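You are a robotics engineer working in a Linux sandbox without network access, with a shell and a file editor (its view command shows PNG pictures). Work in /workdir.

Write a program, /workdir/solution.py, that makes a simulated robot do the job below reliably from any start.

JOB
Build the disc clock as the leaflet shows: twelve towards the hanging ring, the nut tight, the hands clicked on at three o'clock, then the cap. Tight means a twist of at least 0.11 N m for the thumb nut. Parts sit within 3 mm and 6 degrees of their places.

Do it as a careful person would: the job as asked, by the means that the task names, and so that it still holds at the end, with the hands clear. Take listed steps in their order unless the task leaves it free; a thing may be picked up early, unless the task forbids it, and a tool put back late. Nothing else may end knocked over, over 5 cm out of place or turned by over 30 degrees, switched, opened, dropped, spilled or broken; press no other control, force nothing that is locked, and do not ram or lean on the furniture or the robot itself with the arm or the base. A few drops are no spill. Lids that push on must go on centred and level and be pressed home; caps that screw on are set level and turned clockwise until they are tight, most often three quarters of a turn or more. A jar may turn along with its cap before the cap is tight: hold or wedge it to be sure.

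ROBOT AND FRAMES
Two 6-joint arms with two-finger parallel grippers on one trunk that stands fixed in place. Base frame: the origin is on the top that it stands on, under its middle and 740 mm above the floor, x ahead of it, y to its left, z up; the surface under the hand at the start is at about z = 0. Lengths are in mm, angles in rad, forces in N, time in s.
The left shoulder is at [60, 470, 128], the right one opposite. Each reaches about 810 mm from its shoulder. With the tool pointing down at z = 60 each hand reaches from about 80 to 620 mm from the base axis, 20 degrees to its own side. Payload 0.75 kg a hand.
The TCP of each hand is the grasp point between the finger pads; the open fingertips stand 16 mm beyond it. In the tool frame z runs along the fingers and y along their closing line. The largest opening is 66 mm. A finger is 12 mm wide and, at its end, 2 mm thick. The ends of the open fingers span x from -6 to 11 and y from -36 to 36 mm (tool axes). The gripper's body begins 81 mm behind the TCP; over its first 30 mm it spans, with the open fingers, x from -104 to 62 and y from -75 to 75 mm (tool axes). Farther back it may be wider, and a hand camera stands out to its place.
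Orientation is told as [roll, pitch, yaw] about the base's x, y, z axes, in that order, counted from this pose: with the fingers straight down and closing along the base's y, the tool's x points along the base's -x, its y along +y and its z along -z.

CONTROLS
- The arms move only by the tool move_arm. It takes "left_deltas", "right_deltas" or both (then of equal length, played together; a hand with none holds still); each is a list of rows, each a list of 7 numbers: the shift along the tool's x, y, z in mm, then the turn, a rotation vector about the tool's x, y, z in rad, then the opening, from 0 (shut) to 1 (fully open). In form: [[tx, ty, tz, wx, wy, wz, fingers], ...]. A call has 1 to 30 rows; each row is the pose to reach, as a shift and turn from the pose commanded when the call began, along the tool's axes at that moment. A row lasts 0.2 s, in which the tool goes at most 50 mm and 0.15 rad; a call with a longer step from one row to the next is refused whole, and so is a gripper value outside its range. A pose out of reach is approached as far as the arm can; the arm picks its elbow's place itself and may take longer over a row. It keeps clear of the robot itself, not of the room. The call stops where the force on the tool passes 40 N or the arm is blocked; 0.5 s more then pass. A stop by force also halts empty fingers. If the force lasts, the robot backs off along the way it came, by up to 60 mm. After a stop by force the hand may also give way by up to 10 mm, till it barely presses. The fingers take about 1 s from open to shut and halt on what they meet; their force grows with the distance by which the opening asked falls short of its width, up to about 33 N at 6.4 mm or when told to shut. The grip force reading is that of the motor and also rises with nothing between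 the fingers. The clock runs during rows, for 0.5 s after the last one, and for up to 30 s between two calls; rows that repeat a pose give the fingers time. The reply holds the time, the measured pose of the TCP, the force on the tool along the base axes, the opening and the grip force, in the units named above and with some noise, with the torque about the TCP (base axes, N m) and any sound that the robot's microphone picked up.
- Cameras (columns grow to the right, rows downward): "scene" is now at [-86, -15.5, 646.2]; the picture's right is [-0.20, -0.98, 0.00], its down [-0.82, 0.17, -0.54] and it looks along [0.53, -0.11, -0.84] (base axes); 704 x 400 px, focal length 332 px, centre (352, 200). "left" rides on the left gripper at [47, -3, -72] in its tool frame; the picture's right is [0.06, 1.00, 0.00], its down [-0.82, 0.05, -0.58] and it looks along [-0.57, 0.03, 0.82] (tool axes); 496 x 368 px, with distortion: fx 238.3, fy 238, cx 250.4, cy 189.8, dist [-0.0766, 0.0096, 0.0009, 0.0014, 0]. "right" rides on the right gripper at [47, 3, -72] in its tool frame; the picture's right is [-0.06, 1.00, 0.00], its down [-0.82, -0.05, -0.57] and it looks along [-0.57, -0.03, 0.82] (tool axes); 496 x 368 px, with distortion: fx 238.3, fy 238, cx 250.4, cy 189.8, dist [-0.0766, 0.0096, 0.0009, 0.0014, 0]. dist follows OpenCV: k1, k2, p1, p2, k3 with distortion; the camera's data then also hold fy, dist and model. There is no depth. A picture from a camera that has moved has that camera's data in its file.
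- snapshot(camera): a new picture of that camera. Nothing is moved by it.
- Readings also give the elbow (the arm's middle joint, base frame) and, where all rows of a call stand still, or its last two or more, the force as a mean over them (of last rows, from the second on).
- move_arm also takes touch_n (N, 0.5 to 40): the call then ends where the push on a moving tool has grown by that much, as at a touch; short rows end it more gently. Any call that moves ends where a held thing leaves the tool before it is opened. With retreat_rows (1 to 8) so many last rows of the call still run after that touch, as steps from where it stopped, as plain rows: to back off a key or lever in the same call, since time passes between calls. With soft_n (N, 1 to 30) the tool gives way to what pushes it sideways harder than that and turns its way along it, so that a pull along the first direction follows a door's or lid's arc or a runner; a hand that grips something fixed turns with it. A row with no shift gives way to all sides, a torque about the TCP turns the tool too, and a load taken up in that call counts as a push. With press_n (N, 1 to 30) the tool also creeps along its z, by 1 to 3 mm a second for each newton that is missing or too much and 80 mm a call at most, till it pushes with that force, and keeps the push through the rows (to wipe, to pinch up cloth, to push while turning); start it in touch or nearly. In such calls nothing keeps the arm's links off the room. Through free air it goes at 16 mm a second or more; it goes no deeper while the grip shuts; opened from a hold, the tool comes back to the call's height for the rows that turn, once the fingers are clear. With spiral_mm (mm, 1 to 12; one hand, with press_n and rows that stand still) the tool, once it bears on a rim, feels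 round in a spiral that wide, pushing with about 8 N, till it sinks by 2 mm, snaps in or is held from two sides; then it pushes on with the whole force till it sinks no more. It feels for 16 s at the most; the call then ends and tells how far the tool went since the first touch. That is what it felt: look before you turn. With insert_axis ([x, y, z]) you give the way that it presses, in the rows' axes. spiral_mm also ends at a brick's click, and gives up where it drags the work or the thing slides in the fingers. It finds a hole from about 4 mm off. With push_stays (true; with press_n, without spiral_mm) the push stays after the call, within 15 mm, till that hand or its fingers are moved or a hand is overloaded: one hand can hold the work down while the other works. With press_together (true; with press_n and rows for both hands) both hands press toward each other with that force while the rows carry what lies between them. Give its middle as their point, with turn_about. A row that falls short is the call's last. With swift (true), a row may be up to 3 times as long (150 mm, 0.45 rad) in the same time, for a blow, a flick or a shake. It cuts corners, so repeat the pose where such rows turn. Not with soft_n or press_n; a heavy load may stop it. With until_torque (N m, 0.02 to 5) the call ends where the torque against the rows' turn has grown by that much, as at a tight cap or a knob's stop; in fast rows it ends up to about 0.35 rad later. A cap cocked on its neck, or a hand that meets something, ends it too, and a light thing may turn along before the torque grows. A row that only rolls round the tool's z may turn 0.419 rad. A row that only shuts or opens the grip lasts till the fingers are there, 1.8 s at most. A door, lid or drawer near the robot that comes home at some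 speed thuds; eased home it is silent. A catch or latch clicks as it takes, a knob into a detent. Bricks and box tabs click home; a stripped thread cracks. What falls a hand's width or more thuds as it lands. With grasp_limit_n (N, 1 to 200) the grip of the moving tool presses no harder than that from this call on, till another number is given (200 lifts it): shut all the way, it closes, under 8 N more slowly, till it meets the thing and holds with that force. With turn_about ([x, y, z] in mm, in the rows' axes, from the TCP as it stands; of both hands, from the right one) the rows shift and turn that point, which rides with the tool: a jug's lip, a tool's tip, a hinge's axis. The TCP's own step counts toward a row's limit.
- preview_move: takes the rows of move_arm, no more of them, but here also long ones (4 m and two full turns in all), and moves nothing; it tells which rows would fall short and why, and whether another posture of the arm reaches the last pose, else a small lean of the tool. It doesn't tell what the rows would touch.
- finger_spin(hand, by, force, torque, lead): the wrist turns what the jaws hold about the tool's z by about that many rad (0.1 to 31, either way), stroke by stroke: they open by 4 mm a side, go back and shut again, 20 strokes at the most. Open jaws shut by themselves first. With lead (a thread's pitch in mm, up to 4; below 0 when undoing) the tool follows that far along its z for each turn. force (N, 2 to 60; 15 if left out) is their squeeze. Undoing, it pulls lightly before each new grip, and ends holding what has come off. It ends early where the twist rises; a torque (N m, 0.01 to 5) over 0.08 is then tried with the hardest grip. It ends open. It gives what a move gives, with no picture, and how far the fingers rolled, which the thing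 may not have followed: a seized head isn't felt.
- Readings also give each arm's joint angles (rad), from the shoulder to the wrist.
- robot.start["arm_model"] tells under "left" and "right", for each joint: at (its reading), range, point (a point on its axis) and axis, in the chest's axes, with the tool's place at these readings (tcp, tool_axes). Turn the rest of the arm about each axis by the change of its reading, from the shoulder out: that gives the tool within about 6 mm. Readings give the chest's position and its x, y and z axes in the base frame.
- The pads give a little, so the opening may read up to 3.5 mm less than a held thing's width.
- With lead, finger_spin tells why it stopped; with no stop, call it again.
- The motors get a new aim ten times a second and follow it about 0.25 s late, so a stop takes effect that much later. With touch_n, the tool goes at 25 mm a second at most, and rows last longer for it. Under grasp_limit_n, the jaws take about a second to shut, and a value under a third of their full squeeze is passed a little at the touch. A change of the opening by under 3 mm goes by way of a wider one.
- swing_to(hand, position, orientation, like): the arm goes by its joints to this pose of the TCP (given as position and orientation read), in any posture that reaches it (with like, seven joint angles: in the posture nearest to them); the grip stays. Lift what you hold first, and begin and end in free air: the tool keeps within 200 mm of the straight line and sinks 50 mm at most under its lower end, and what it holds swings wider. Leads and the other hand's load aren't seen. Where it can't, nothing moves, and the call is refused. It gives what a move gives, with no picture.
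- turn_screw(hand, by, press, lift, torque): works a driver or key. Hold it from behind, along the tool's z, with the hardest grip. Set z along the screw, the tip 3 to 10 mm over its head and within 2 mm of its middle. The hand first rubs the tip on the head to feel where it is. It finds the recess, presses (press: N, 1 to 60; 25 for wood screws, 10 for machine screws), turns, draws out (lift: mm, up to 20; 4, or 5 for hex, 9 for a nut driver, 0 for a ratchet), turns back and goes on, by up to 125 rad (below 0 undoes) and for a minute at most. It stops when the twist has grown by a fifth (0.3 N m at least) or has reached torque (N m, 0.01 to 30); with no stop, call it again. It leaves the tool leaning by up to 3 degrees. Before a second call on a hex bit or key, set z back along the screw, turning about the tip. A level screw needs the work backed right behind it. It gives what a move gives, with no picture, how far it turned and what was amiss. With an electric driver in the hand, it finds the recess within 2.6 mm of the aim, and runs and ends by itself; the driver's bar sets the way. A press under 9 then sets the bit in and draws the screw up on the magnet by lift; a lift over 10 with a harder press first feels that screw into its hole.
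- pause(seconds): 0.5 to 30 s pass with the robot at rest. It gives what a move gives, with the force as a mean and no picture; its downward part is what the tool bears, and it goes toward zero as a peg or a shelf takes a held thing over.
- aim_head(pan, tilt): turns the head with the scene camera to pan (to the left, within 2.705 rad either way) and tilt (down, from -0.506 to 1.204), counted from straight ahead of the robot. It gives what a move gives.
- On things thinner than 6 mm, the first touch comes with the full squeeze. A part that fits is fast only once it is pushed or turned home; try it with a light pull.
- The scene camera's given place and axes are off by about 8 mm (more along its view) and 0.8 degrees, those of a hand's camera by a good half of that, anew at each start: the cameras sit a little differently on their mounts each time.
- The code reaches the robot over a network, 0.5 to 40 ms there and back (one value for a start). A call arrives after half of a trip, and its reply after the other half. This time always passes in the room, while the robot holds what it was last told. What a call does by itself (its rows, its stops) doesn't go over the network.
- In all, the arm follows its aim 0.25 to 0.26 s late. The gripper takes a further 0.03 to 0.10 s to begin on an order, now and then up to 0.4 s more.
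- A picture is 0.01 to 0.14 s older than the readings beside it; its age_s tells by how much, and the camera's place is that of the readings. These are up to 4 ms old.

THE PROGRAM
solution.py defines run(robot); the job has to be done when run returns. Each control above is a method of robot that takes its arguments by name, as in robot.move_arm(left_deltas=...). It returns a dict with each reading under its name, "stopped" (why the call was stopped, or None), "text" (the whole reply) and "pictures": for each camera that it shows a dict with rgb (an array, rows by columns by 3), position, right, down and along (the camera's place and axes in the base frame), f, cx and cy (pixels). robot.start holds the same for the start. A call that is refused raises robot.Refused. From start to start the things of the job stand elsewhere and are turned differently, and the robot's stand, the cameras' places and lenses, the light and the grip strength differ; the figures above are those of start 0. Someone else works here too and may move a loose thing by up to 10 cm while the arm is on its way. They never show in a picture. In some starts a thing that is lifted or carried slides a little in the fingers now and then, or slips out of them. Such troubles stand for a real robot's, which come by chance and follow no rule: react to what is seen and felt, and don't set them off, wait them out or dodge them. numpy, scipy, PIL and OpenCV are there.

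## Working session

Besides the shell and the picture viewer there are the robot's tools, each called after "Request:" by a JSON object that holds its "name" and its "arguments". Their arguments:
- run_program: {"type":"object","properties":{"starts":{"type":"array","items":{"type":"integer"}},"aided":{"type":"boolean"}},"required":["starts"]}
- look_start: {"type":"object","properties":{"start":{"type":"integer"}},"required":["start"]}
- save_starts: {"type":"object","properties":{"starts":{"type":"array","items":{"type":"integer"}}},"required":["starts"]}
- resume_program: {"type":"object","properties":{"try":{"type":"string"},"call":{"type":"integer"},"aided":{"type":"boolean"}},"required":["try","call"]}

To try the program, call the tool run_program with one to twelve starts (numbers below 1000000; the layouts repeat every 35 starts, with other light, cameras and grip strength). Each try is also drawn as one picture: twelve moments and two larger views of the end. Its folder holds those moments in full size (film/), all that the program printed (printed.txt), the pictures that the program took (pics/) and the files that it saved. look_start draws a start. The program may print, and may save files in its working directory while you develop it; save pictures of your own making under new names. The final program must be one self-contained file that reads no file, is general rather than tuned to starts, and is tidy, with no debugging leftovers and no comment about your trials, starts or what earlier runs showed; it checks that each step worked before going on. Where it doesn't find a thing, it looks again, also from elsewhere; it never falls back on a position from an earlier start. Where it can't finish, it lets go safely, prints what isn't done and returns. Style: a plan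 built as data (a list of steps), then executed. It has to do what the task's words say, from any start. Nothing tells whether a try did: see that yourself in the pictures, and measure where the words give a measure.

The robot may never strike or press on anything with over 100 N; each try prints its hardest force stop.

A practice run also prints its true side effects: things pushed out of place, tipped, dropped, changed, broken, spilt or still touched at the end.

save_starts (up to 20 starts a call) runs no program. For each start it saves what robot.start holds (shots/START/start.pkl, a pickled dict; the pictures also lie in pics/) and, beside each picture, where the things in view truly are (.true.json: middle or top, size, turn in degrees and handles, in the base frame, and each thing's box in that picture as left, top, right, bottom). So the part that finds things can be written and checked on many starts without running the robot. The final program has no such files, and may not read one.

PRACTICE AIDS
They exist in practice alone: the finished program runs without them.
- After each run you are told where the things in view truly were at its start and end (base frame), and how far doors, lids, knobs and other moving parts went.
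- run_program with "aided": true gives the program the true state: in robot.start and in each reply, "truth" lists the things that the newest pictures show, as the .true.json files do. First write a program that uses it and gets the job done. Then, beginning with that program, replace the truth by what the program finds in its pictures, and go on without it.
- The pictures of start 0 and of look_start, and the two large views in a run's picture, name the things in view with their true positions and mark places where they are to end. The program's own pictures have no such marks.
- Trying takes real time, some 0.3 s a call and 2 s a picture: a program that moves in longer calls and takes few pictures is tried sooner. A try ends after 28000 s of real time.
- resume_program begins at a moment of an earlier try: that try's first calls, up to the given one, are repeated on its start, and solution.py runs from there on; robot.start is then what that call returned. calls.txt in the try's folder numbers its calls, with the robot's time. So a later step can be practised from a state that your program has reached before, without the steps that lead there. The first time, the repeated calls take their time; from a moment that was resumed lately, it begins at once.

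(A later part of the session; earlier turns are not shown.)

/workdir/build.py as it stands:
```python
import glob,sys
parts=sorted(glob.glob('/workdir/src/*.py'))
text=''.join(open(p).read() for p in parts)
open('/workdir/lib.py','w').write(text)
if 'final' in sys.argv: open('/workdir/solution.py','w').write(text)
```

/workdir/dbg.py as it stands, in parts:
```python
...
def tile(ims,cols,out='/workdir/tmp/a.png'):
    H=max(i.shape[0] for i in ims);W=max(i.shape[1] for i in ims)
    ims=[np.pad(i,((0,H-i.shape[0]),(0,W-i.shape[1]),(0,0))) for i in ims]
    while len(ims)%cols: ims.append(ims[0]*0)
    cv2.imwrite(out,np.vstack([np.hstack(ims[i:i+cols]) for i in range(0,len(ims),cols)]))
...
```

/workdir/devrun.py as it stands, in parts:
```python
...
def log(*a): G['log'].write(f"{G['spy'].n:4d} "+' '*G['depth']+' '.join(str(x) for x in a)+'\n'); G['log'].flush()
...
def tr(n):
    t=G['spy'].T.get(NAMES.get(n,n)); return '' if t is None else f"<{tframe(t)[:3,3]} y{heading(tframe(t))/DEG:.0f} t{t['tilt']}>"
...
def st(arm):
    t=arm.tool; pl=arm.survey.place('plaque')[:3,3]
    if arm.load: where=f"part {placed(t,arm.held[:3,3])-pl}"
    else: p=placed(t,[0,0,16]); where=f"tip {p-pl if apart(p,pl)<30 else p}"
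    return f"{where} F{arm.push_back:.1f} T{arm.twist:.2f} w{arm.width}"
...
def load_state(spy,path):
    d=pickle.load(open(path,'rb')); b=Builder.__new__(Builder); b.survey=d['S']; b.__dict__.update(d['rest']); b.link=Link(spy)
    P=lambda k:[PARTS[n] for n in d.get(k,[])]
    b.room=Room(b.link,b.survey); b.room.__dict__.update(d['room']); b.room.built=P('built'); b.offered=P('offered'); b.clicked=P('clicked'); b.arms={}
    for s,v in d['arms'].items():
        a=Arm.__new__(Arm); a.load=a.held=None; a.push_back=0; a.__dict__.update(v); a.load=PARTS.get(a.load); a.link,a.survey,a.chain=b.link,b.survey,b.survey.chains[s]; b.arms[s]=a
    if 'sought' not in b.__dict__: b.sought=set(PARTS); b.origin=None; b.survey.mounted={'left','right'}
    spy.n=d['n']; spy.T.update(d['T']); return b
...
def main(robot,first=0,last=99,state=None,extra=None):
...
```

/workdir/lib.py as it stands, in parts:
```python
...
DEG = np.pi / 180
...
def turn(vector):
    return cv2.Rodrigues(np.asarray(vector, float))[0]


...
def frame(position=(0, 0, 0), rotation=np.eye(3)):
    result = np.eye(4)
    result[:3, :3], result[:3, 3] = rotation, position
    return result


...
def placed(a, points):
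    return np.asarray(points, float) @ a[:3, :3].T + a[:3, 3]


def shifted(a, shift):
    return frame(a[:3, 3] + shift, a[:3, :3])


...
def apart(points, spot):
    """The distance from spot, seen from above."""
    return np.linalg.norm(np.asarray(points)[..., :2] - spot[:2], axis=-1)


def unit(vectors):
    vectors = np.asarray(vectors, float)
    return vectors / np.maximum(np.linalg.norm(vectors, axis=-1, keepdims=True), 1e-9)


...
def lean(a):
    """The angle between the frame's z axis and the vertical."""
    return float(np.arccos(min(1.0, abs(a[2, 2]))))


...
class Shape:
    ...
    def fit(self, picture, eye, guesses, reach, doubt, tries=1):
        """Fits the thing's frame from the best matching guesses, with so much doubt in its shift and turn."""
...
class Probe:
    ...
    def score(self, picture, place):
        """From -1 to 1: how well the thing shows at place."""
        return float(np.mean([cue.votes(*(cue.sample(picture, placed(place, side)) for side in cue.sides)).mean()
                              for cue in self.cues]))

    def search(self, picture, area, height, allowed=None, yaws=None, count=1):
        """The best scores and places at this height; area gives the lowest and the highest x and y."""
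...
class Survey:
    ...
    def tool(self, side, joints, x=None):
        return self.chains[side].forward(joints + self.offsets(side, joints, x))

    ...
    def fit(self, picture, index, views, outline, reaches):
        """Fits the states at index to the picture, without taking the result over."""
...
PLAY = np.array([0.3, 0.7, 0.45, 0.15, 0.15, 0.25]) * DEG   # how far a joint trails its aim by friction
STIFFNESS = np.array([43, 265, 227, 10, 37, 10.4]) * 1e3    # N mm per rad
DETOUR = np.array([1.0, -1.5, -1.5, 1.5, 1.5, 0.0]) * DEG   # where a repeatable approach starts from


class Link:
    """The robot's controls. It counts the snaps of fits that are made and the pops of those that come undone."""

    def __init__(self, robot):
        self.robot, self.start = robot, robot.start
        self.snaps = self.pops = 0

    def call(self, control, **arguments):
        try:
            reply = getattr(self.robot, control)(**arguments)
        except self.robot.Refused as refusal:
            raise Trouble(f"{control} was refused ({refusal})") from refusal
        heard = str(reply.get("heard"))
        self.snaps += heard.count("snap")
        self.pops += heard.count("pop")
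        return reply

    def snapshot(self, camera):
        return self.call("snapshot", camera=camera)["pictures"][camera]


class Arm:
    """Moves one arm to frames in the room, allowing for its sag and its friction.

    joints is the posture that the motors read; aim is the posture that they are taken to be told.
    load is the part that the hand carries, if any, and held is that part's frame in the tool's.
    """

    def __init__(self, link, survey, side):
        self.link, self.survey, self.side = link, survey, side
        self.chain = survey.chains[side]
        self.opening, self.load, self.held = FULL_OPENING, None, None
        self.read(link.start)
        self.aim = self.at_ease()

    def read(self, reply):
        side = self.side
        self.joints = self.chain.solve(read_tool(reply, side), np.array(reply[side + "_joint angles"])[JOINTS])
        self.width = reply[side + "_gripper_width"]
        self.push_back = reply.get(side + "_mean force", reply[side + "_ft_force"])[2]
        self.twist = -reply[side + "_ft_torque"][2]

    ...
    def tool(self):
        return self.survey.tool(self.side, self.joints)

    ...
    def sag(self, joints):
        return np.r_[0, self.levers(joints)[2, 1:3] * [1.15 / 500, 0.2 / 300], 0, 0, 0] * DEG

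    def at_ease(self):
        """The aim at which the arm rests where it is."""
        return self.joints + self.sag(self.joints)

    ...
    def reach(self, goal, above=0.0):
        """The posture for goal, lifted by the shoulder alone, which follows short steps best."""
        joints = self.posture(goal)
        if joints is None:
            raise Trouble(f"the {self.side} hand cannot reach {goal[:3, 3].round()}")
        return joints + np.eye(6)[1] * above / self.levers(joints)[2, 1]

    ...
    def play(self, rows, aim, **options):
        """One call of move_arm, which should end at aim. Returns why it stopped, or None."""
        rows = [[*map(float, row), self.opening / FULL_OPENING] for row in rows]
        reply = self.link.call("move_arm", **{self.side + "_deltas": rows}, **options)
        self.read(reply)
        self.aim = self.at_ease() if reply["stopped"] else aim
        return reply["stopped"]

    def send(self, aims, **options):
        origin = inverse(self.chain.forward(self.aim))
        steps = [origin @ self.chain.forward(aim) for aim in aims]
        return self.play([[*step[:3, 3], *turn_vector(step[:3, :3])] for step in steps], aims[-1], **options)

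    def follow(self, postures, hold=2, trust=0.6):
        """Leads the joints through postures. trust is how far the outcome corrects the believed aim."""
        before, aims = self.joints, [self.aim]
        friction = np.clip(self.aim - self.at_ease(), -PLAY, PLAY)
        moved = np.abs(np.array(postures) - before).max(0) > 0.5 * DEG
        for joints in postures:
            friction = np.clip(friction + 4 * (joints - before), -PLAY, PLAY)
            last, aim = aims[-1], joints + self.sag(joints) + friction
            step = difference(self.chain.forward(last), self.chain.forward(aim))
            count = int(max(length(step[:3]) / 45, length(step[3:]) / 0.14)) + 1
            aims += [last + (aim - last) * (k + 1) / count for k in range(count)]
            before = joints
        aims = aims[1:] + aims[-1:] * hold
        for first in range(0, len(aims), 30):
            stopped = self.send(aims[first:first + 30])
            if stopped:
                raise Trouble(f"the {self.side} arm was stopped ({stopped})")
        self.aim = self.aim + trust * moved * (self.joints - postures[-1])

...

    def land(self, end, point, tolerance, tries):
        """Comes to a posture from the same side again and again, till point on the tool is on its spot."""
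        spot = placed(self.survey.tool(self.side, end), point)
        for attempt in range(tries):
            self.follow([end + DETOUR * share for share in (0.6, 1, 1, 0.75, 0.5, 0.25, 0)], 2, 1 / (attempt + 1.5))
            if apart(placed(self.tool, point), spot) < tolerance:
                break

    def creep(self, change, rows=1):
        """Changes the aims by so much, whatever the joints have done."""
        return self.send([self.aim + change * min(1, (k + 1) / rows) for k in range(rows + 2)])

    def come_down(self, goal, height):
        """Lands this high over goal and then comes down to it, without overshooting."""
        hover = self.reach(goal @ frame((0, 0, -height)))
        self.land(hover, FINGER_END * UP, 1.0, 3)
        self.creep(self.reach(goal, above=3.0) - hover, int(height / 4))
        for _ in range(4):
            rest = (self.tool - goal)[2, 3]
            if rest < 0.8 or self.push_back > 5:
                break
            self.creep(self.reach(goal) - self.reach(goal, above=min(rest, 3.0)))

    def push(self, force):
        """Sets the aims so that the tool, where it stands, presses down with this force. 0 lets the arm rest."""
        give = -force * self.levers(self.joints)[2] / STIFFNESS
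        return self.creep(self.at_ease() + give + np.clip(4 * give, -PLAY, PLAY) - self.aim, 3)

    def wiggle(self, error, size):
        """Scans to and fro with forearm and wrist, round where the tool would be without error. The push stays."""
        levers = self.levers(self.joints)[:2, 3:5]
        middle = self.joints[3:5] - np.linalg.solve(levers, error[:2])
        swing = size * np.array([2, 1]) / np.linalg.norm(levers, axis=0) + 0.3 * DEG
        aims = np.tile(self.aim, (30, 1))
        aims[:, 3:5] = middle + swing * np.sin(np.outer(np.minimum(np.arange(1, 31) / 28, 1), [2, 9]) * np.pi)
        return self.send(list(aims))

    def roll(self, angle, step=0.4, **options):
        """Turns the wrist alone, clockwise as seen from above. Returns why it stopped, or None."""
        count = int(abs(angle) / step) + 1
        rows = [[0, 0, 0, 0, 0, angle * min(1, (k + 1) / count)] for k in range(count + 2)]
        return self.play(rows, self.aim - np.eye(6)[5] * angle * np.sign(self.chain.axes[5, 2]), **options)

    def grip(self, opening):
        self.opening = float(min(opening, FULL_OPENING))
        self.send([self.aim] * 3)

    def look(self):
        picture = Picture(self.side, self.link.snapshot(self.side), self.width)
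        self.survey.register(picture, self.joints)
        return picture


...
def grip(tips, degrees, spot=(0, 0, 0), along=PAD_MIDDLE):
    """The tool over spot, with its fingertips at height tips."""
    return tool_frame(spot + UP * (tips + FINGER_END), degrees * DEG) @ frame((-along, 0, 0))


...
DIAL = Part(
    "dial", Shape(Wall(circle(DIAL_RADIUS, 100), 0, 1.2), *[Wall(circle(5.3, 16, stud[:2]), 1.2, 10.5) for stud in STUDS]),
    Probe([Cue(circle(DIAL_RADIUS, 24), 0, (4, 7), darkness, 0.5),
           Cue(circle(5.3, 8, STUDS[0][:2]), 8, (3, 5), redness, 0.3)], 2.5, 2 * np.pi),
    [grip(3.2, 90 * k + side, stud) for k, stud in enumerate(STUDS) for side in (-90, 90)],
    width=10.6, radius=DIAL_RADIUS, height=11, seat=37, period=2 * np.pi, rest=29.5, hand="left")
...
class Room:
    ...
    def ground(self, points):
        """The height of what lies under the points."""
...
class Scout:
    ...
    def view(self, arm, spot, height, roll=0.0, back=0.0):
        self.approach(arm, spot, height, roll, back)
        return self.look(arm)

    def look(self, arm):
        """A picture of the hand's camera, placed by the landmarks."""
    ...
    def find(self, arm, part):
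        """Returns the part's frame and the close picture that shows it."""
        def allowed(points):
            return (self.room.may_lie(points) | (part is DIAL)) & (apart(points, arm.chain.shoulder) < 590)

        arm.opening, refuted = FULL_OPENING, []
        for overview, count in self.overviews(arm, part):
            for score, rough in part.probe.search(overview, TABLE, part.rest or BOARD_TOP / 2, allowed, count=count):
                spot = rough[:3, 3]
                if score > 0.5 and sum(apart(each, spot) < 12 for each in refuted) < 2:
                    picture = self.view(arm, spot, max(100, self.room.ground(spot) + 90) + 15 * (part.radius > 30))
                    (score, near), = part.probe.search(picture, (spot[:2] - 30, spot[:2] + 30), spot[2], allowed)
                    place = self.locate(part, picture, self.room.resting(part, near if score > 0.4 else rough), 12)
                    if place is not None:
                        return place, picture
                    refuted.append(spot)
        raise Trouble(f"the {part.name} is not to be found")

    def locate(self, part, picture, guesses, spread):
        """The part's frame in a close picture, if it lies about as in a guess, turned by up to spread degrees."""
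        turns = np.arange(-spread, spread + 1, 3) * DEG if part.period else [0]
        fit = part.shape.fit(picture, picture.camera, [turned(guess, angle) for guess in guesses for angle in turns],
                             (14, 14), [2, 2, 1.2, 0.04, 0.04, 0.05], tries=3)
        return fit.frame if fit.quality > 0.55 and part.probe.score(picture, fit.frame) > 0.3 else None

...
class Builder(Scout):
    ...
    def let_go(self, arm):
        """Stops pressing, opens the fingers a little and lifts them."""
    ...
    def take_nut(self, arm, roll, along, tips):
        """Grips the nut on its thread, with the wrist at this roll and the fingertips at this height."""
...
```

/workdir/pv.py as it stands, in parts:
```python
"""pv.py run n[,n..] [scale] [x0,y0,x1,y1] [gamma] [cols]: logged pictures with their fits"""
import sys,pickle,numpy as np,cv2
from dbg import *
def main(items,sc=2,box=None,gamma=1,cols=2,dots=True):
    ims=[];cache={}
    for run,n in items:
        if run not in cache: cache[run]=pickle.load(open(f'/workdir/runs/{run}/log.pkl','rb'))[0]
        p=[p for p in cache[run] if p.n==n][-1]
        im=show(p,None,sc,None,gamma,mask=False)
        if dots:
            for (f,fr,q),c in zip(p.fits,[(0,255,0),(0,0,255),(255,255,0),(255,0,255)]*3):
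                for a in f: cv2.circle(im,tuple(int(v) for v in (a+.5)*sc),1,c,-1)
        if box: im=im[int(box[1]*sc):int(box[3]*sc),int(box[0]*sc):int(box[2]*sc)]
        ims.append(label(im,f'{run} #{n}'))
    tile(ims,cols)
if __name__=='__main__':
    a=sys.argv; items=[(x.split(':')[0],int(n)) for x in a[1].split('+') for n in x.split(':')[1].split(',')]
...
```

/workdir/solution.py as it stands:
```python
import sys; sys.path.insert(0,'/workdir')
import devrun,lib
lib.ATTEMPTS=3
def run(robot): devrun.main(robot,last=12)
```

Request:
{"name": "run_program", "arguments": {"starts": [1,8,26], "aided": true}}

```text
start 1: the program ran to its end; ended at 285 s after 139 calls; force stops 0; side effects: none; picture: runs/025_start1/film.png
truly, at the start (base frame, mm): clock plaque middle [161.0, 51.0, 10.0], turned -179.0 degrees; rubber spacer middle [81.0, -215.0, 10.0], turned -131.0 degrees; painted dial middle [174.0, 235.0, 35.0], turned -80.0 degrees; brass washer middle [273.0, -260.0, 18.0], turned -90.0 degrees; clock movement middle [386.0, -234.0, 31.0], turned -112.0 degrees; thumb nut middle [191.0, -286.0, 14.0], turned 46.0 degrees; hour hand middle [138.0, -194.0, 21.0], turned -90.0 degrees; minute hand middle [147.0, -125.0, 21.0], turned -90.0 degrees; centre cap middle [282.0, -167.0, 15.0], turned 162.0 degrees; clock leaflet middle [433.0, 48.0, 133.0], turned -92.0 degrees; dial rest middle [174.0, 235.0, 18.0], turned -105.0 degrees; clock parts board middle [198.0, -185.0, 12.0], turned -90.0 degrees
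truly, at the end (base frame, mm): clock plaque middle [166.0, 47.0, 10.0], turned -179.0 degrees; rubber spacer middle [166.0, 56.0, 34.0], turned -129.0 degrees; painted dial middle [174.0, 235.0, 35.0], turned -80.0 degrees; brass washer middle [273.0, -260.0, 18.0], turned -90.0 degrees; clock movement middle [165.0, 56.0, 43.0], turned 91.0 degrees; thumb nut middle [191.0, -286.0, 14.0], turned 46.0 degrees; hour hand middle [138.0, -194.0, 21.0], turned -90.0 degrees; minute hand middle [147.0, -125.0, 21.0], turned -90.0 degrees; centre cap middle [282.0, -167.0, 15.0], turned 162.0 degrees; dial rest middle [174.0, 235.0, 18.0], turned -105.0 degrees; clock parts board middle [198.0, -185.0, 12.0], turned -90.0 degrees; clock leaflet middle [433.0, 48.0, 133.0], turned -92.0 degrees; brush box middle [270.0, -723.0, 10.0], turned 1.0 degrees
FAIL Trouble('the dial is no longer where it was seen') 0@0 1@4 2@12 3@12 4@23 5@23 6@58 7@120 139
['68:the spacer does not sit straight in the fingers', '125:the dial is no longer where it was seen', '132:the dial is no longer where it was seen', '139:the dial is no longer where it was seen'] real 367 cpu 10

start 8: the program ran to its end; ended at 601 s after 331 calls; force stops 0; side effects: none; picture: runs/025_start8/film.png
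truly, at the start (base frame, mm): clock plaque middle [181.0, 34.0, 10.0], turned -84.0 degrees; rubber spacer middle [367.0, -266.0, 5.0], turned 79.0 degrees; painted dial middle [139.0, 235.0, 35.0], turned -38.0 degrees; brass washer middle [273.0, -260.0, 18.0], turned -90.0 degrees; clock movement middle [281.0, -113.0, 40.0], turned -108.0 degrees; thumb nut middle [188.0, -267.0, 14.0], turned 28.0 degrees; hour hand middle [138.0, -194.0, 21.0], turned -90.0 degrees; minute hand middle [147.0, -125.0, 21.0], turned -90.0 degrees; centre cap middle [203.0, -161.0, 15.0], turned -122.0 degrees; clock leaflet middle [438.0, 40.0, 133.0], turned -90.0 degrees; clock parts board middle [198.0, -185.0, 12.0], turned -90.0 degrees; dial rest middle [139.0, 235.0, 18.0], turned -63.0 degrees
truly, at the end (base frame, mm): clock plaque middle [176.0, 15.0, 10.0], turned -87.0 degrees; rubber spacer middle [167.0, 15.0, 34.0], turned 143.0 degrees; painted dial middle [166.0, 14.0, 42.0], turned -89.0 degrees; brass washer middle [167.0, 15.0, 39.0], turned -12.0 degrees; clock movement middle [167.0, 14.0, 43.0], turned -177.0 degrees; thumb nut middle [167.0, 14.0, 44.0], turned 168.0 degrees; hour hand middle [138.0, -194.0, 21.0], turned -90.0 degrees; minute hand middle [147.0, -125.0, 21.0], turned -90.0 degrees; centre cap middle [203.0, -161.0, 15.0], turned -122.0 degrees; clock parts board middle [198.0, -185.0, 12.0], turned -90.0 degrees; dial rest middle [139.0, 236.0, 18.0], turned -63.0 degrees; clock leaflet middle [438.0, 40.0, 133.0], turned -90.0 degrees
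OK 0@0 1@4 2@12 3@12 4@23 5@23 6@51 7@98 8@140 9@148 10@195 11@234 12@300 end@331
[] real 916 cpu 13

start 26: the program ran to its end; ended at 244 s after 124 calls; force stops 0; side effects: none; picture: runs/025_start26/film.png
truly, at the start (base frame, mm): clock plaque middle [218.0, 109.0, 10.0], turned -174.0 degrees; rubber spacer middle [336.0, -201.0, 5.0], turned -32.0 degrees; painted dial middle [192.0, 321.0, 35.0], turned -53.0 degrees; brass washer middle [273.0, -210.0, 18.0], turned -90.0 degrees; clock movement middle [289.0, -111.0, 40.0], turned 84.0 degrees; thumb nut middle [213.0, -210.0, 14.0], turned -90.0 degrees; hour hand middle [138.0, -144.0, 21.0], turned -90.0 degrees; minute hand middle [147.0, -75.0, 21.0], turned -90.0 degrees; clock leaflet middle [444.0, 62.0, 133.0], turned -87.0 degrees; clock parts board middle [198.0, -135.0, 12.0], turned -90.0 degrees; dial rest middle [192.0, 321.0, 18.0], turned -78.0 degrees
truly, at the end (base frame, mm): clock plaque middle [212.0, 61.0, 10.0], turned -174.0 degrees; rubber spacer middle [211.0, 70.0, 34.0], turned 43.0 degrees; painted dial middle [192.0, 321.0, 35.0], turned -53.0 degrees; brass washer middle [273.0, -210.0, 18.0], turned -90.0 degrees; clock movement middle [212.0, 70.0, 43.0], turned 95.0 degrees; thumb nut middle [213.0, -210.0, 14.0], turned -90.0 degrees; hour hand middle [138.0, -144.0, 21.0], turned -90.0 degrees; minute hand middle [147.0, -75.0, 21.0], turned -90.0 degrees; dial rest middle [192.0, 321.0, 18.0], turned -78.0 degrees; clock parts board middle [198.0, -135.0, 12.0], turned -90.0 degrees; clock leaflet middle [444.0, 62.0, 133.0], turned -87.0 degrees; brush box middle [270.0, -673.0, 10.0], turned 1.0 degrees
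FAIL Trouble('the dial is no longer where it was seen') 0@0 1@4 2@12 3@20 4@30 5@30 6@59 7@105 124
['110:the dial is no longer where it was seen', '117:the dial is no longer where it was seen', '124:the dial is no longer where it was seen'] real 314 cpu 9
```

```bash
cd /workdir
cat > lg.py <<'E'
import sys,re
run,a,b=sys.argv[1],int(sys.argv[2]),int(sys.argv[3]); drop=sys.argv[4] if len(sys.argv)>4 else 'zzzz'; w=int(sys.argv[5]) if len(sys.argv)>5 else 150
steps=[]
def flush():
    global steps
    if steps: print('   steps',' '.join(steps)); steps=[]
for l in open(f'/workdir/runs/{run}/log.txt'):
    try: n=int(l[:4])
    except ValueError: n=a
    if a<=n<=b and not re.search(drop,l):
        m=re.search(r'step part \[(.*?)\] F(\S+)',l)
        if m: x=m[1].split(); steps.append(f"({x[0]},{x[1]},{x[2]} F{m[2]})"); continue
        flush(); l=re.sub(r' +',' ',l.strip()).replace('[ ','[').replace(' ]',']').replace('sight_landmarks','lm').replace("'",''); print(l[:w])
flush()
E
python3 lg.py 025_start8 98 331 'search| fit| lm |sight_l|travel'
```

```text
98 inspect spacer [0.3 0.8 -1.] y-0.0 t1.6 <[173. 32. 29.] y146 t0> <[173. 31.1 0.] y6 t0>
98 ===== 7 lay the dial on, twelve towards the ring
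101 locate dial [138.9 237.7 28.9] y52.4 t0.2 <[139. 235. 30.] y52 t0> probe 0.84
101 pick_up > dial
103 locate dial [138.3 238.3 29.3] y52.6 t0.4 <[139. 235. 30.] y52 t0> probe 0.73
106 land [-1. 0.3 0.4] tip [170.1 276.5 47.9] F1.6 T-0.01 w25.9
108 come_down err [0.8 0.9 0.8] tip [171.9 277.1 33.3] F1.5 T-0.00 w25.9
109 grip 0 tip [171.8 277.4 32.8] F2.5 T0.02 w9.6
110 go err [-0.2 -0.4 2.2] part [-35.4 204.6 44.9] F-2.0 T-0.01 w9.6
111 check_hold > was [3. -50. 19.9] y90.0 t0.4 truth-in-tool [1.4 -52.4 18.8] <[138. 235. 46.] y52 t0>
111 check_hold [3.1 -50.5 19.3] y90.2 t0.8 w9.6
111 put_on > dial
113 check_hold > was [3.1 -50.5 19.3] y90.2 t0.8 truth-in-tool [1.3 -50.7 20.2] <[172. 33. 85.] y6 t1>
113 check_hold [3.1 -50.5 19.3] y90.1 t1.0 w9.6
120 land [-0.4 0.5 0.2] part [-0.2 -0. 77.] F0.7 T-0.06 w9.6
120 lower > dial
   steps (-0.1,-0.,75.2 F1.0) (0.5,2.8,69.8 F0.1) (0.5,2.5,68.8 F0.4) (1.,1.4,67.4 F0.8) (1.4,0.4,65.2 F1.1) (1.5,0.3,62.1 F1.2) (1.1,0.8,60. F1.1) (1.3,0.9,57. F1.1) (1.5,1.,54.4 F0.9) (1.4,0.9,51.8 F1.1) (1.9,0.2,49.7 F1.1) (1.7,0.3,47. F0.9) (1.7,0.5,44.5 F1.4) (1.6,0.4,42.2 F1.0) (1.2,1.7,38.8 F1.4) (1.4,1.6,37.4 F2.8)
137 grip 20.6 tip [226.2 37. 39.9] F1.4 T0.01 w20.7
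138 go err [0.3 -0.8 -0.5] tip [226.5 36.3 57.4] F-1.7 T-0.00 w20.7
140 inspect dial [1.9 1.1 0.5] y-0.6 t2.8 <[175. 32. 34.] y6 t3> <[173. 31.1 0.] y6 t0>
140 ===== 8 centre the dial on the spacer
142 inspect dial [2. 1.1 0.5] y-0.6 t2.9 <[175. 32. 34.] y6 t3> <[173. 31.1 0.] y6 t0>
145 go err [0.5 0. -0.7] tip [231.7 68.8 30.3] F0.1 T0.04 w0.0
146 go err [-0.8 -0.2 0.3] tip [239.4 73.9 31.3] F-0.9 T-0.02 w0.0
148 inspect dial [-1. -0. -0.4] y-2.2 t0.2 <[172. 31. 37.] y4 t0> <[173. 31.1 0.] y6 t0>
148 ===== 9 put the washer on
151 locate washer [272.8 -258.6 16.9] y-0.0 t0.6 <[273. -260. 17.] y-90 t0> probe 1.00
151 pick_up > washer
153 locate washer [273.2 -258.7 16.3] y0.0 t1.8 <[273. -260. 17.] y-90 t0> probe 1.00
156 land [0.9 0.8 1.] tip [277.1 -257.9 21.3] F1.4 T-0.01 w40.0
159 come_down err [0.6 0.3 -1.1] tip [276.9 -258.5 13.2] F1.2 T-0.04 w40.0
160 grip 0 tip [275.7 -259.8 12.6] F1.2 T0.01 w24.1
161 go err [1.5 0.9 3.] part [101.2 -290.7 34.5] F-1.9 T-0.02 w24.1
162 check_hold > was [3.7 0. 12.9] y-179.5 t2.0 truth-in-tool [2.8 -1.3 11.4] <[275. -259. 36.] y-91 t1>
162 check_hold [2.4 -0.1 12.5] y-179.5 t0.7 w24.1
162 put_on > washer
164 check_hold > was [2.4 -0.1 12.5] y-179.5 t0.7 truth-in-tool [5. -0. 11.6] <[172. 30. 90.] y-8 t1>
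164 check_hold [2.9 -0.4 12.1] y-179.4 t1.4 w24.1
169 land [0.3 0. -0.1] part [0.4 0.5 76.8] F1.0 T0.06 w24.1
169 lower > washer
   steps (1.5,-0.5,74.5 F-0.0) (1.4,-0.7,73. F0.9) (1.,-2.6,70.6 F-0.1) (1.,-2.6,70.4 F0.1) (1.1,-2.1,69.1 F0.5) (1.2,-2.3,65.6 F-0.1) (1.8,-0.5,65.6 F0.9) (1.9,-0.2,65.4 F1.0) (1.8,-0.3,62.3 F0.7) (2.5,-0.3,60.7 F1.1) (2.3,-0.7,60. F0.6) (2.4,0.4,58.5 F1.6) (1.9,-0.2,56.3 F0.8) (2.,0.1,56.1 F1.1) (2.2,-0.5,53.9 F0.9) (2.,-0.2,53. F0.9) (2.1,0.1,51.2 F0.8) (2.1,-0.4,50.1 F4.2)
188 wiggle [2.1 -0.4 50.1] (1.5,) part [1.2 -2.4 45.8] F0.5 T0.03 w24.1
   steps (1.4,-2.1,45.7 F1.0) (1.3,-2.3,44.1 F1.3) (1.4,-2.3,43.1 F1.2)
192 grip 35.1 tip [1. 0.5 38.9] F0.6 T0.02 w34.8
193 go err [0. 1.4 0.9] tip [1. 1.9 57.8] F-1.8 T0.03 w34.8
195 inspect washer [-0.8 -0.8 2.] y-0.0 t0.8 <[174. 28. 38.] y-8 t0> <[175. 28.1 0.] y6 t0>
195 ===== 10 start the nut on its thread
197 locate nut [187. -265.4 8.8] y-0.0 t0.3 <[188. -267. 9.] y28 t0> probe 1.00
197 pick_up > nut
199 locate nut [187.1 -265.5 8.8] y0.0 t0.6 <[188. -267. 9.] y28 t0> probe 1.00
202 land [-0.3 -0.3 -0.2] tip [187.3 -264.9 24.] F1.2 T-0.01 w38.9
204 come_down err [-0.8 -1. -0.2] tip [186.7 -265.6 10.6] F0.9 T0.05 w38.9
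205 grip 0 tip [186.2 -265.4 10.5] F0.7 T-0.00 w22.9
206 go err [1.1 0.8 3.3] part [14.9 -294. 26.4] F-1.7 T0.05 w22.9
207 check_hold > was [-0.3 -0. 17.8] y-121.0 t0.6 truth-in-tool [0.5 -1.8 17.2] <[190. -265. 27.] y28 t1>
207 check_hold [-0.4 -0.2 17.8] y-121.0 t0.6 w22.9
207 put_on > nut
210 check_hold > was [-0.4 -0.2 17.8] y-121.0 t0.6 truth-in-tool [-0.7 1.7 17.7] <[178. 29. 87.] y-177 t0>
210 check_hold [-0.5 -0.2 17.8] y-121.0 t0.6 w22.9
214 land [-0. -0.5 0.4] part [0.1 -0. 77.4] F0.8 T-0.01 w22.9
214 lower > nut
   steps (0.9,-2.8,71.1 F0.2) (1.2,-1.7,70.7 F0.7) (1.5,-0.8,69. F1.0) (1.6,-0.7,67.5 F0.9) (1.7,-0.4,64.5 F1.1) (1.6,-0.3,62.7 F1.1) (1.7,-0.8,59.7 F1.3) (1.6,-0.5,58.7 F2.3) (1.5,0.1,55.8 F1.6) (1.7,-0.3,53.3 F1.2) (1.5,-0.4,50.9 F1.3) (1.6,-0.2,50.7 F8.3)
227 wiggle [1.6 -0.2 50.7] (1.5,) part [1.5 -3.2 46.7] F4.3 T-0.09 w22.9
228 push 4.5 tip [2.1 -3. 48.4] F7.0 T-0.00 w22.9
229 roll 4.73 tip [2.3 -3.1 46.4] F6.2 T-0.06 w22.9 J5 2.341 lag 0.57
230 push 0 tip [2.1 -3.6 46.4] F-2.1 T0.04 w22.9
231 grip 33.9 tip [2.3 -3.7 46.5] F-0.6 T-0.02 w34.0
232 go err [0.4 1.3 -0.3] tip [2.7 -2.4 64.2] F-1.8 T0.01 w34.0
234 inspect nut [-0.4 0.6 7.2] y0.0 t0.4 <[176. 25. 46.] y-89 t0> <[176. 25.1 0.] y6 t0>
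234 ===== 11 screw the nut down
238 land [0.5 -0.1 -0.4] tip [-0.8 -0.9 57.6] F0.9 T0.04 w38.9
241 come_down err [0.8 0.5 0.] tip [-0.4 -0.3 44.] F0.8 T-0.00 w38.9
242 grip 0 tip [-0.5 -0.5 42.7] F2.3 T0.02 w22.9
243 push 4.5 tip [-0.5 -0.5 42.7] F7.5 T0.02 w22.9
244 roll 4.67 tip [0.7 -1.5 41.4] F10.0 T-0.06 w22.9 J5 2.343 lag 0.40
245 push 0 tip [0.2 -1.9 41.5] F-2.3 T0.02 w22.9
246 grip 34.5 tip [0.3 -1.3 41.3] F-0.5 T-0.02 w35.1
247 roll -4.69 tip [1. -0.8 43.1] F-0.4 T0.08 w35.1 J5 -2.339 lag -0.60
249 go err [0. 1. -0.4] tip [-1.3 0.1 43.6] F-0.5 T-0.05 w35.1
250 grip 0 tip [-1.4 -1. 43.5] F-0.2 T0.01 w22.9
251 push 4.5 tip [-1.4 -1.1 43.4] F8.6 T-0.00 w22.9
252 !! heard: pop
252 roll 4.67 tip [0.2 -2.9 41.9] F8.2 T-0.04 w22.9 J5 2.342 lag 0.38
253 push 0 tip [0. -2.2 44.7] F-0.2 T0.01 w22.9
254 grip 34.5 tip [0.4 -2.2 44.8] F-0.3 T0.01 w34.8
255 roll -4.69 tip [0.3 -1.4 43.2] F0.0 T0.04 w34.8 J5 -2.342 lag -0.43
257 go err [1.5 -0. -0.5] tip [0.3 -0.9 43.5] F-0.5 T-0.07 w34.8
258 grip 0 tip [0.2 -1. 43.6] F-0.0 T-0.01 w22.9
259 push 4.5 tip [-0.4 -1. 42.] F5.8 T0.01 w22.9
260 roll 4.67 tip [0.1 -1.6 40.6] F6.4 T-0.07 w22.9 J5 2.342 lag 0.50
261 push 0 tip [0. -1.2 43.] F0.2 T0.04 w22.9
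262 grip 34.5 tip [0.8 -0.2 44.3] F-0.5 T-0.01 w34.8
263 roll -4.69 tip [0.3 1.3 43.2] F0.7 T0.03 w34.8 J5 -2.341 lag -0.47
265 go err [0.3 1.4 -1.2] tip [-1.1 0.6 42.8] F-0.6 T-0.04 w34.8
266 grip 0 tip [-0.7 0.5 42.9] F-0.0 T-0.04 w22.6
267 push 4.5 tip [-0.5 -0.4 41.3] F5.8 T0.01 w22.6
268 roll 4.67 tip [0.3 -0.9 39.6] F7.5 T-0.05 w22.6 J5 2.341 lag 0.46
269 push 0 tip [0. -0.8 41.] F0.1 T0.01 w22.6
270 grip 34.5 tip [0.4 0.9 41.1] F0.2 T-0.02 w34.4
271 roll -4.69 tip [0.5 0.1 41.] F-0.1 T0.05 w34.4 J5 -2.342 lag -0.46
273 go err [0.9 0.7 -0.7] tip [-0.4 -0.1 43.3] F-0.8 T-0.05 w34.4
274 grip 0 tip [-0.5 -0.2 43.4] F0.1 T-0.03 w22.6
275 push 4.5 tip [-1.1 -0.9 42.2] F7.6 T0.03 w22.6
276 !! heard: snap
276 roll 4.67 tip [0.5 -1.5 41.1] F6.0 T-0.09 w22.6 J5 2.347 lag 0.15
277 push 0 tip [-0.6 -2.6 41.7] F0.1 T-0.01 w22.6
278 grip 34.5 tip [-0.2 -1.5 42.4] F-0.7 T0.02 w34.4
279 roll -4.70 tip [0.7 0.5 43.3] F0.3 T0.02 w34.4 J5 -2.346 lag -0.30
281 go err [0.5 0.9 -0.2] tip [-0.8 0.1 43.8] F-0.4 T-0.03 w34.4
282 grip 0 tip [-1.1 -0.4 43.5] F-0.3 T-0.02 w22.6
283 push 4.5 tip [-1.3 -0.7 43.4] F8.4 T-0.02 w22.6
284 roll 4.67 tip [0.4 -1. 42.5] F9.5 T-0.02 w22.6 J5 2.342 lag 0.28
285 push 0 tip [-0.1 -0.6 42.9] F-0.1 T0.05 w22.6
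286 grip 34.5 tip [0.2 -0.7 43.6] F-1.6 T-0.04 w34.4
287 roll -4.69 tip [0.3 0.8 43.9] F-0.1 T0.04 w34.4 J5 -2.346 lag -0.21
289 go err [1.1 0.4 0.1] tip [-0.1 -0.4 44.1] F-0.7 T-0.03 w34.4
290 grip 0 tip [-0.2 -0.6 44.2] F-0.2 T0.01 w22.6
291 push 4.5 tip [-0.3 -0.6 44.2] F6.9 T-0.02 w22.6
292 roll 4.67 tip [0.7 -1.5 42.8] F5.3 T-0.04 w22.6 J5 2.341 lag 0.44
293 push 0 tip [0.2 -2.1 42.9] F-0.1 T0.02 w22.6
294 grip 34.5 tip [-0.8 -1.4 43.] F-0.6 T0.09 w34.4
295 roll -4.69 tip [0.8 -1.3 44.1] F-0.1 T0.05 w34.4 J5 -2.344 lag -0.50
297 go err [-0.9 1.4 0.2] tip [-2.2 0.5 44.2] F-0.8 T-0.04 w34.4
298 grip 0 tip [-2.9 0.1 44.1] F-0.2 T-0.06 w22.6
299 push 4.5 tip [-3. 0.1 44.1] F5.3 T-0.01 w22.6
300 !! stopped in row 3 (right hand): the torque grew by the amount asked; the commanded pose is now the measured one
300 roll 4.67 tip [-3.1 1. 44.] F0.3 T0.16 w22.6 J5 -1.914 lag 0.00
300 ===== 12 tighten the nut
301 grip 33.6 tip [-3.7 1.4 44.] F0.2 T0.04 w33.7
302 go err [-0.1 -0.3 -1.8] tip [-3.8 1. 60.2] F-1.7 T0.04 w33.7
306 land [0.8 -0.3 -0.4] tip [-0.2 3.1 56.1] F0.8 T0.03 w38.5
309 come_down err [1.5 0.4 -0.6] tip [0.5 3.8 41.9] F1.4 T-0.03 w38.5
310 grip 0 tip [0.2 3.1 41.] F2.4 T0.04 w22.6
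311 push 5 tip [0.1 3.2 41.1] F7.8 T0.09 w22.6
312 roll 0.04 tip [0.3 2.9 40.9] F6.0 T-0.00 w22.6 J5 -0.457 lag 1.01
313 roll 0.04 tip [0.4 2.9 40.6] F7.5 T-0.06 w22.6 J5 -0.417 lag 1.02
314 roll 0.04 tip [0.4 2.9 40.2] F8.2 T-0.06 w22.6 J5 -0.376 lag 0.97
315 roll 0.04 tip [0.5 2.9 40.] F7.8 T-0.18 w22.6 J5 -0.342 lag 1.29
316 roll 0.04 tip [0.6 3.2 39.9] F9.0 T-0.23 w22.6 J5 -0.297 lag 1.00
317 roll 0.04 tip [0.3 2.1 40.] F7.0 T-0.28 w22.6 J5 -0.261 lag 1.27
318 roll 0.04 tip [0.3 2.3 40.] F7.1 T-0.25 w22.6 J5 -0.222 lag 1.34
319 roll 0.04 tip [0.3 2.4 39.9] F7.0 T-0.25 w22.6 J5 -0.183 lag 1.34
320 roll 0.04 tip [0.3 2.5 40.] F5.8 T-0.23 w22.9 J5 -0.143 lag 1.35
321 roll 0.04 tip [0.5 2.8 40.] F6.9 T-0.21 w22.9 J5 -0.097 lag 1.05
322 roll 0.04 tip [0.4 2.5 40.] F6.8 T-0.23 w22.9 J5 -0.063 lag 1.39
323 roll 0.04 tip [0.6 2.7 40.] F6.8 T-0.25 w22.9 J5 -0.021 lag 1.23
324 roll 0.04 tip [0.9 2.9 39.9] F7.0 T-0.19 w22.9 J5 0.017 lag 1.35
325 roll 0.04 tip [0.3 1.8 40.1] F5.2 T-0.22 w22.9 J5 0.060 lag 1.20
326 roll -0.02 tip [0.3 1.8 40.1] F6.8 T0.06 w22.9 J5 0.058 lag 0.17
327 push 0 tip [-0.3 0.4 39.8] F-2.3 T-0.00 w22.9
328 grip 33.9 tip [-0.2 0.6 40.] F-0.9 T0.03 w34.0
329 go err [-0.1 -0.6 1.] tip [-0.3 -0.1 59.] F-1.7 T0.01 w34.0
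331 inspect dial [-0.8 0.3 -0.3] y-2.2 t0.1 <[166. 14. 37.] y1 t0> <[167. 14.5 0.] y3 t0>
```

```bash
cd /workdir; python3 lg.py 025_start1 120 126; python3 lg.py 025_start26 105 111; python3 pv.py 025_start1:123,125+025_start26:108,110 1.2
```

```text
120 lm #120 right {plaque: 87} pl [167.2 55.8 0.] y-89.4 t0.0 <[165.8 56. 0.] y-89 t0>
120 fit #120 [167.3 56.6 27.8] y-89.4 t1.6 q0.82 s3
120 inspect spacer [-0.8 0.1 -1.2] y0.0 t1.6 <[166. 56. 29.] y-129 t0> <[165.8 56. 0.] y-89 t0>
120 ===== 7 lay the dial on, twelve towards the ring
121 travel right [280. -330. 220.] J5 0.50 err [-2.4 0. -0.4] clr 118 w65.7
121 search #4 0.92[178. 235.]
122 travel left [177.5 235. 115.] J5 0.06 err [0.5 1.1 -2.3] clr 74 w66.0
123 lm #123 left {board: 40, plaque: 53} pl [168.1 55.9 0.] y-89.6 t0.0 <[165.8 56. 0.] y-89 t0>
123 search #123 0.74[178. 238.]
123 fit #123 [178.4 235.5 29.7] y9.2 t0.4 q0.89 s0
123 locate dial [178.4 235.5 29.7] y9.2 t0.4 <[174. 235. 30.] y10 t0> probe 0.81
123 pick_up > dial
124 travel left [173.4 285.3 71.9] J5 1.24 err [1.1 0.4 0.1] clr 60 w26.1
125 lm #125 left {} pl [168.1 55.9 0.] y-89.6 t0.0 <[165.8 56. 0.] y-89 t0>
125 fit #125 [178.9 236. 29.6] y9.3 t0.3 q0.85 s0
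125 locate dial None <[174. 235. 30.] y10 t0>
125 TROUBLE the dial is no longer where it was seen
126 go err [-0.5 0.5 1.5] tip [174. 286. 75.5] F-1.9 T0.04 w26.1
File "/workdir/devrun.py", line 111, in main
if t: raise t
^^^^^^^
File "/workdir/lib.py", line 1670, in perform
action(builder, *arguments)
~~~~~~^^^^^^^^^^^^^^^^^^^^^
File "/workdir/lib.py", line 1478, in mount
self.pick_up(arm, part, *((place, picture) if place is not None else self.find(arm, part)))
~~~~~~~~~~~~^^^^^^^^^^^^^^^^^^^^^^^^^^^^^^^^^^^^^^^^^^^^^^^^^^^^^^^^^^^^^^^^^^^^^^^^^^^^^^^
File "/workdir/devrun.py", line 35, in g
try: r=f(self,*a,**k)
~^^^^^^^^^^^^^
File "/workdir/lib.py", line 1386, in pick_up
raise Trouble(f"the {part.name} is no longer where it was seen")
lib.Trouble: the dial is no longer where it was seen

105 lm #105 right {plaque: 94} pl [216. 69.5 0.] y-85.1 t0.0 <[211.1 70. 0.] y-84 t0>
105 fit #105 [216.1 70.2 27.6] y-85.1 t1.6 q0.70 s3
105 inspect spacer [-0.7 0.1 -1.4] y0.0 t1.6 <[211. 70. 29.] y43 t0> <[211.1 70. 0.] y-84 t0>
105 ===== 7 lay the dial on, twelve towards the ring
106 travel right [280. -330. 220.] J5 0.54 err [-0.7 -0.8 1.6] clr 128 w65.9
106 search #4 0.87[198. 320.]
107 travel left [197.5 320. 115.] J5 0.00 err [0.3 0.7 -1.4] clr 43 w65.9
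108 lm #108 left {plaque: 32} pl [215.6 69.5 0.] y-85.0 t0.0 <[211.1 70. 0.] y-84 t0>
108 search #108 0.81[198. 318.]
108 fit #108 [198.6 319.4 28.3] y36.0 t0.3 q0.86 s2
108 locate dial [198.6 319.4 28.3] y36.0 t0.3 <[192. 321. 30.] y37 t0> probe 0.86
108 pick_up > dial
109 travel left [230.4 280.7 70.5] J5 1.48 err [-1.9 -2.9 -0.7] clr 62 w26.0
110 lm #110 left {} pl [215.6 69.5 0.] y-85.0 t0.0 <[211.1 70. 0.] y-84 t0>
110 fit #110 [198.2 321.4 29.] y36.2 t0.5 q0.80 s0
110 locate dial None <[192. 321. 30.] y37 t0>
110 TROUBLE the dial is no longer where it was seen
111 go err [0.1 -0.8 3.] tip [228.5 276.9 74.8] F-1.9 T-0.00 w26.0
File "/workdir/devrun.py", line 111, in main
if t: raise t
^^^^^^^
File "/workdir/lib.py", line 1670, in perform
action(builder, *arguments)
~~~~~~^^^^^^^^^^^^^^^^^^^^^
File "/workdir/lib.py", line 1478, in mount
self.pick_up(arm, part, *((place, picture) if place is not None else self.find(arm, part)))
~~~~~~~~~~~~^^^^^^^^^^^^^^^^^^^^^^^^^^^^^^^^^^^^^^^^^^^^^^^^^^^^^^^^^^^^^^^^^^^^^^^^^^^^^^^
File "/workdir/devrun.py", line 35, in g
try: r=f(self,*a,**k)
~^^^^^^^^^^^^^
File "/workdir/lib.py", line 1386, in pick_up
raise Trouble(f"the {part.name} is no longer where it was seen")
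lib.Trouble: the dial is no longer where it was seen
```

View /workdir/tmp/a.png

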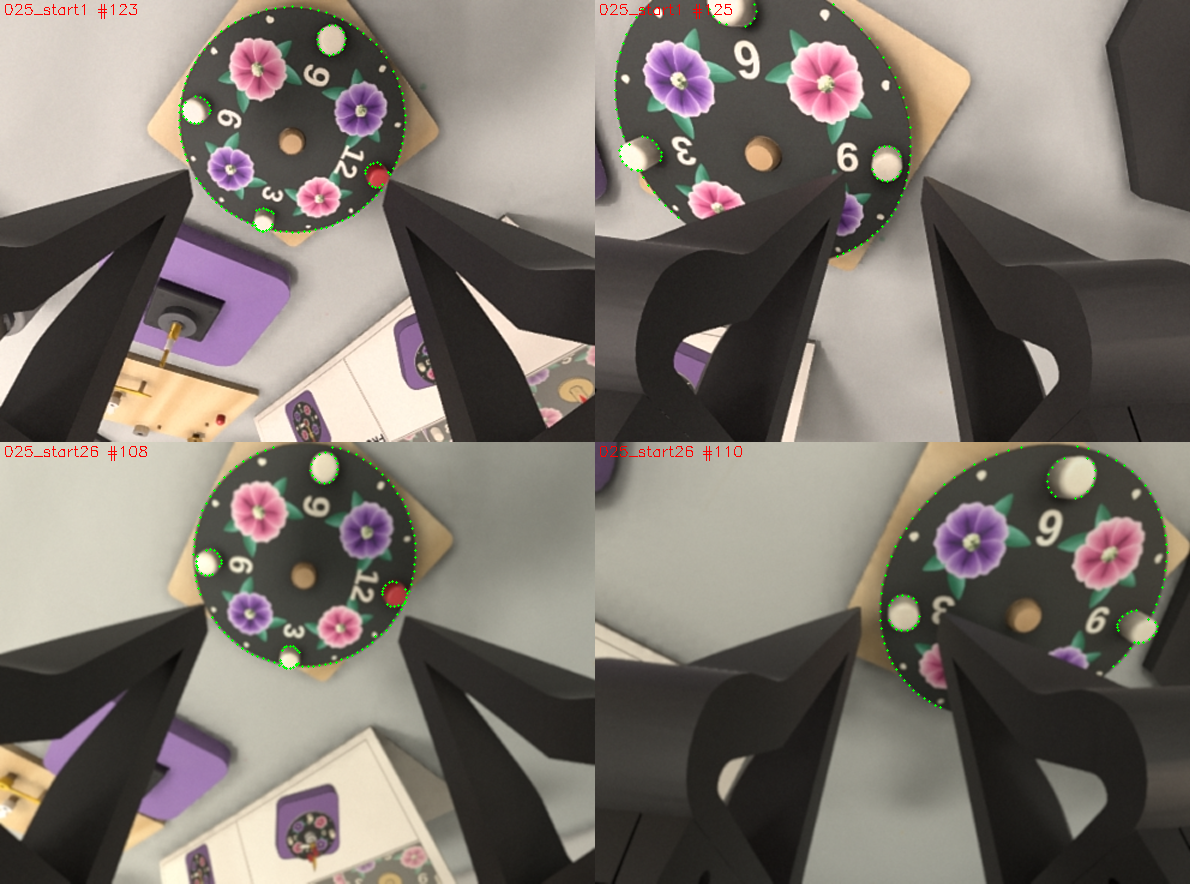

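```bash
cd /workdir
python3 - <<'E'
s=open('src/d_arm.py').read()
s=s.replace('''    joints is the posture that the motors read; aim is the posture that they are taken to be told.
''','''    joints is the posture that the motors read; aim is the posture that they are taken to be told,
    and lead is the share of it that makes up for friction.
''')
s=s.replace("        self.aim = self.at_ease()\n\n","        self.aim, self.lead = self.at_ease(), np.zeros(6)\n\n")
s=s.replace('''        self.aim = self.at_ease() if reply["stopped"] else aim
''','''        self.aim, self.lead = (self.at_ease(), np.zeros(6)) if reply["stopped"] else (aim, self.lead)
''')
s=s.replace('''        friction = np.clip(self.aim - self.at_ease(), -PLAY, PLAY)
''','')
s=s.replace('''            friction = np.clip(friction + 4 * (joints - before), -PLAY, PLAY)
            last, aim = aims[-1], joints + self.sag(joints) + friction
''','''            self.lead = np.clip(self.lead + 3 * (joints - before), -PLAY, PLAY)
            last, aim = aims[-1], joints + self.sag(joints) + self.lead
''')
a=s.index("    def land("); b=s.index("    def come_down(")
s=s[:a]+'''    def land(self, end, point, tolerance, tries):
        """Comes to a posture from the same side again and again, till point on the tool is on its spot.

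        Then all joints but the shoulder are eased, so that they stay where they are.
        """
        spot = placed(self.survey.tool(self.side, end), point)
        for attempt in range(tries):
            self.follow([end + DETOUR * share for share in (0.6, 1, 1, 0.75, 0.5, 0.25, 0)], 2, 1 / (attempt + 1.5))
            if apart(placed(self.tool, point), spot) < tolerance:
                break
        self.lead = self.lead * SHOULDER
        self.glide(np.where(SHOULDER, self.aim, self.at_ease()))

    def glide(self, aim, rows=1):
        return self.send([self.aim + (aim - self.aim) * min(1, (k + 1) / rows) for k in range(rows + 2)])

    def creep(self, change, rows=1):
        """Asks for this change of posture, whatever the joints have done so far."""
        before, self.lead = self.lead, np.clip(self.lead + 1.5 * change, -PLAY, PLAY)
        return self.glide(self.aim + change + self.lead - before, rows)

'''+s[b:]
s=s.replace('''        return self.creep(self.at_ease() + give + np.clip(4 * give, -PLAY, PLAY) - self.aim, 3)
''','''        self.lead = np.clip(give, -PLAY, PLAY)
        return self.glide(self.at_ease() + give + self.lead, 3)
''')
s=s.replace("        aims = np.tile(self.aim, (30, 1))\n","        aims, self.lead[3:5] = np.tile(self.aim, (30, 1)), 0\n")
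s=s.replace("np.eye(6)[1] * above","SHOULDER * above").replace("self.aim - np.eye(6)[5] * angle","self.aim - WRIST * angle")
s=s.replace("\n\nclass Link:","SHOULDER, WRIST = np.eye(6)[[1, 5]]\n\n\nclass Link:",1).replace("starts from\nSHOULDER","starts from\nSHOULDER")
open('src/d_arm.py','w').write(s)
s=open('src/g_scout.py').read()
s=s.replace('''                    picture = self.view(arm, spot, max(100, self.room.ground(spot) + 90) + 15 * (part.radius > 30))
''','''                    picture = self.view(arm, spot, max(100, self.room.ground(spot) + 90, 60 + 1.3 * part.radius),
                                        back=part.radius // 30 * 8)
''')
s=s.replace('''                    if place is not None:
                        return place, picture''','''                    if place is not None and part.probe.score(picture, place) > (0.62 if part is DIAL else 0.3):
                        return place, picture''')
s=s.replace("part.probe.score(picture, fit.frame) > 0.3 else None","part.probe.score(picture, fit.frame) > 0.1 else None")
open('src/g_scout.py','w').write(s)
s=open('devrun.py').read()
s=s.replace("a.push_back=0;","a.push_back=0; a.lead=np.zeros(6);")
open('devrun.py','w').write(s)
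E
sed -n 5,12p src/d_arm.py; python3 build.py; cat > ex2.py <<'E'
import sys; sys.path.insert(0,'/workdir')
import devrun,lib
from lib import *
from devrun import log,st,tr
def extra(b):
    arm=b.arms['right']; L=b.link
    def truth(): b.look(arm); log('TRUE',tr('clock plaque'),tr('movement'))
    def resnap():
        if L.pops>L.snaps:
            arm.push(0); arm.grip(34); arm.grip(0); arm.push(12); arm.push(0)
    for press in (0,3,8):
        for mode in ('radial','tilt'):
            log('##',press,mode); b.take_nut(arm,0.0 if mode=='tilt' else 0.0,3.5,47); arm.push(press); p0=L.pops; truth()
            for k in range(8):
                T=arm.tool; rad=unit((T[:3,3]-arm.chain.shoulder)*[1,1,0])
                G=shifted(T,rad*2*(1 if press==3 else -1)) if mode=='radial' else T@frame((0,0,13))@frame((0,0,0),turn([1*DEG,0,0]))@frame((0,0,-13))
                arm.creep(arm.reach(G)-arm.joints); r=devrun.G['spy'].calls[-1][3]
                log('  ',k,st(arm),r.get('right_mean force'),r['right_ft_torque'],np.round(lean(arm.tool)/DEG,1))
                if L.pops>p0: break
            truth(); resnap(); b.let_go(arm)
def run(robot): devrun.main(robot,first=11,last=10,state='025_start8',extra=extra)
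E
echo "import sys; sys.path.insert(0,'/workdir')
from ex2 import run" > solution.py
```

```text
FULL_OPENING = 66.0
PLAY = np.array([0.3, 0.7, 0.45, 0.15, 0.15, 0.25]) * DEG   # how far a joint trails its aim by friction
STIFFNESS = np.array([43, 265, 227, 10, 37, 10.4]) * 1e3    # N mm per rad
DETOUR = np.array([1.0, -1.5, -1.5, 1.5, 1.5, 0.0]) * DEG   # where a repeatable approach starts from
SHOULDER, WRIST = np.eye(6)[[1, 5]]


class Link:
```

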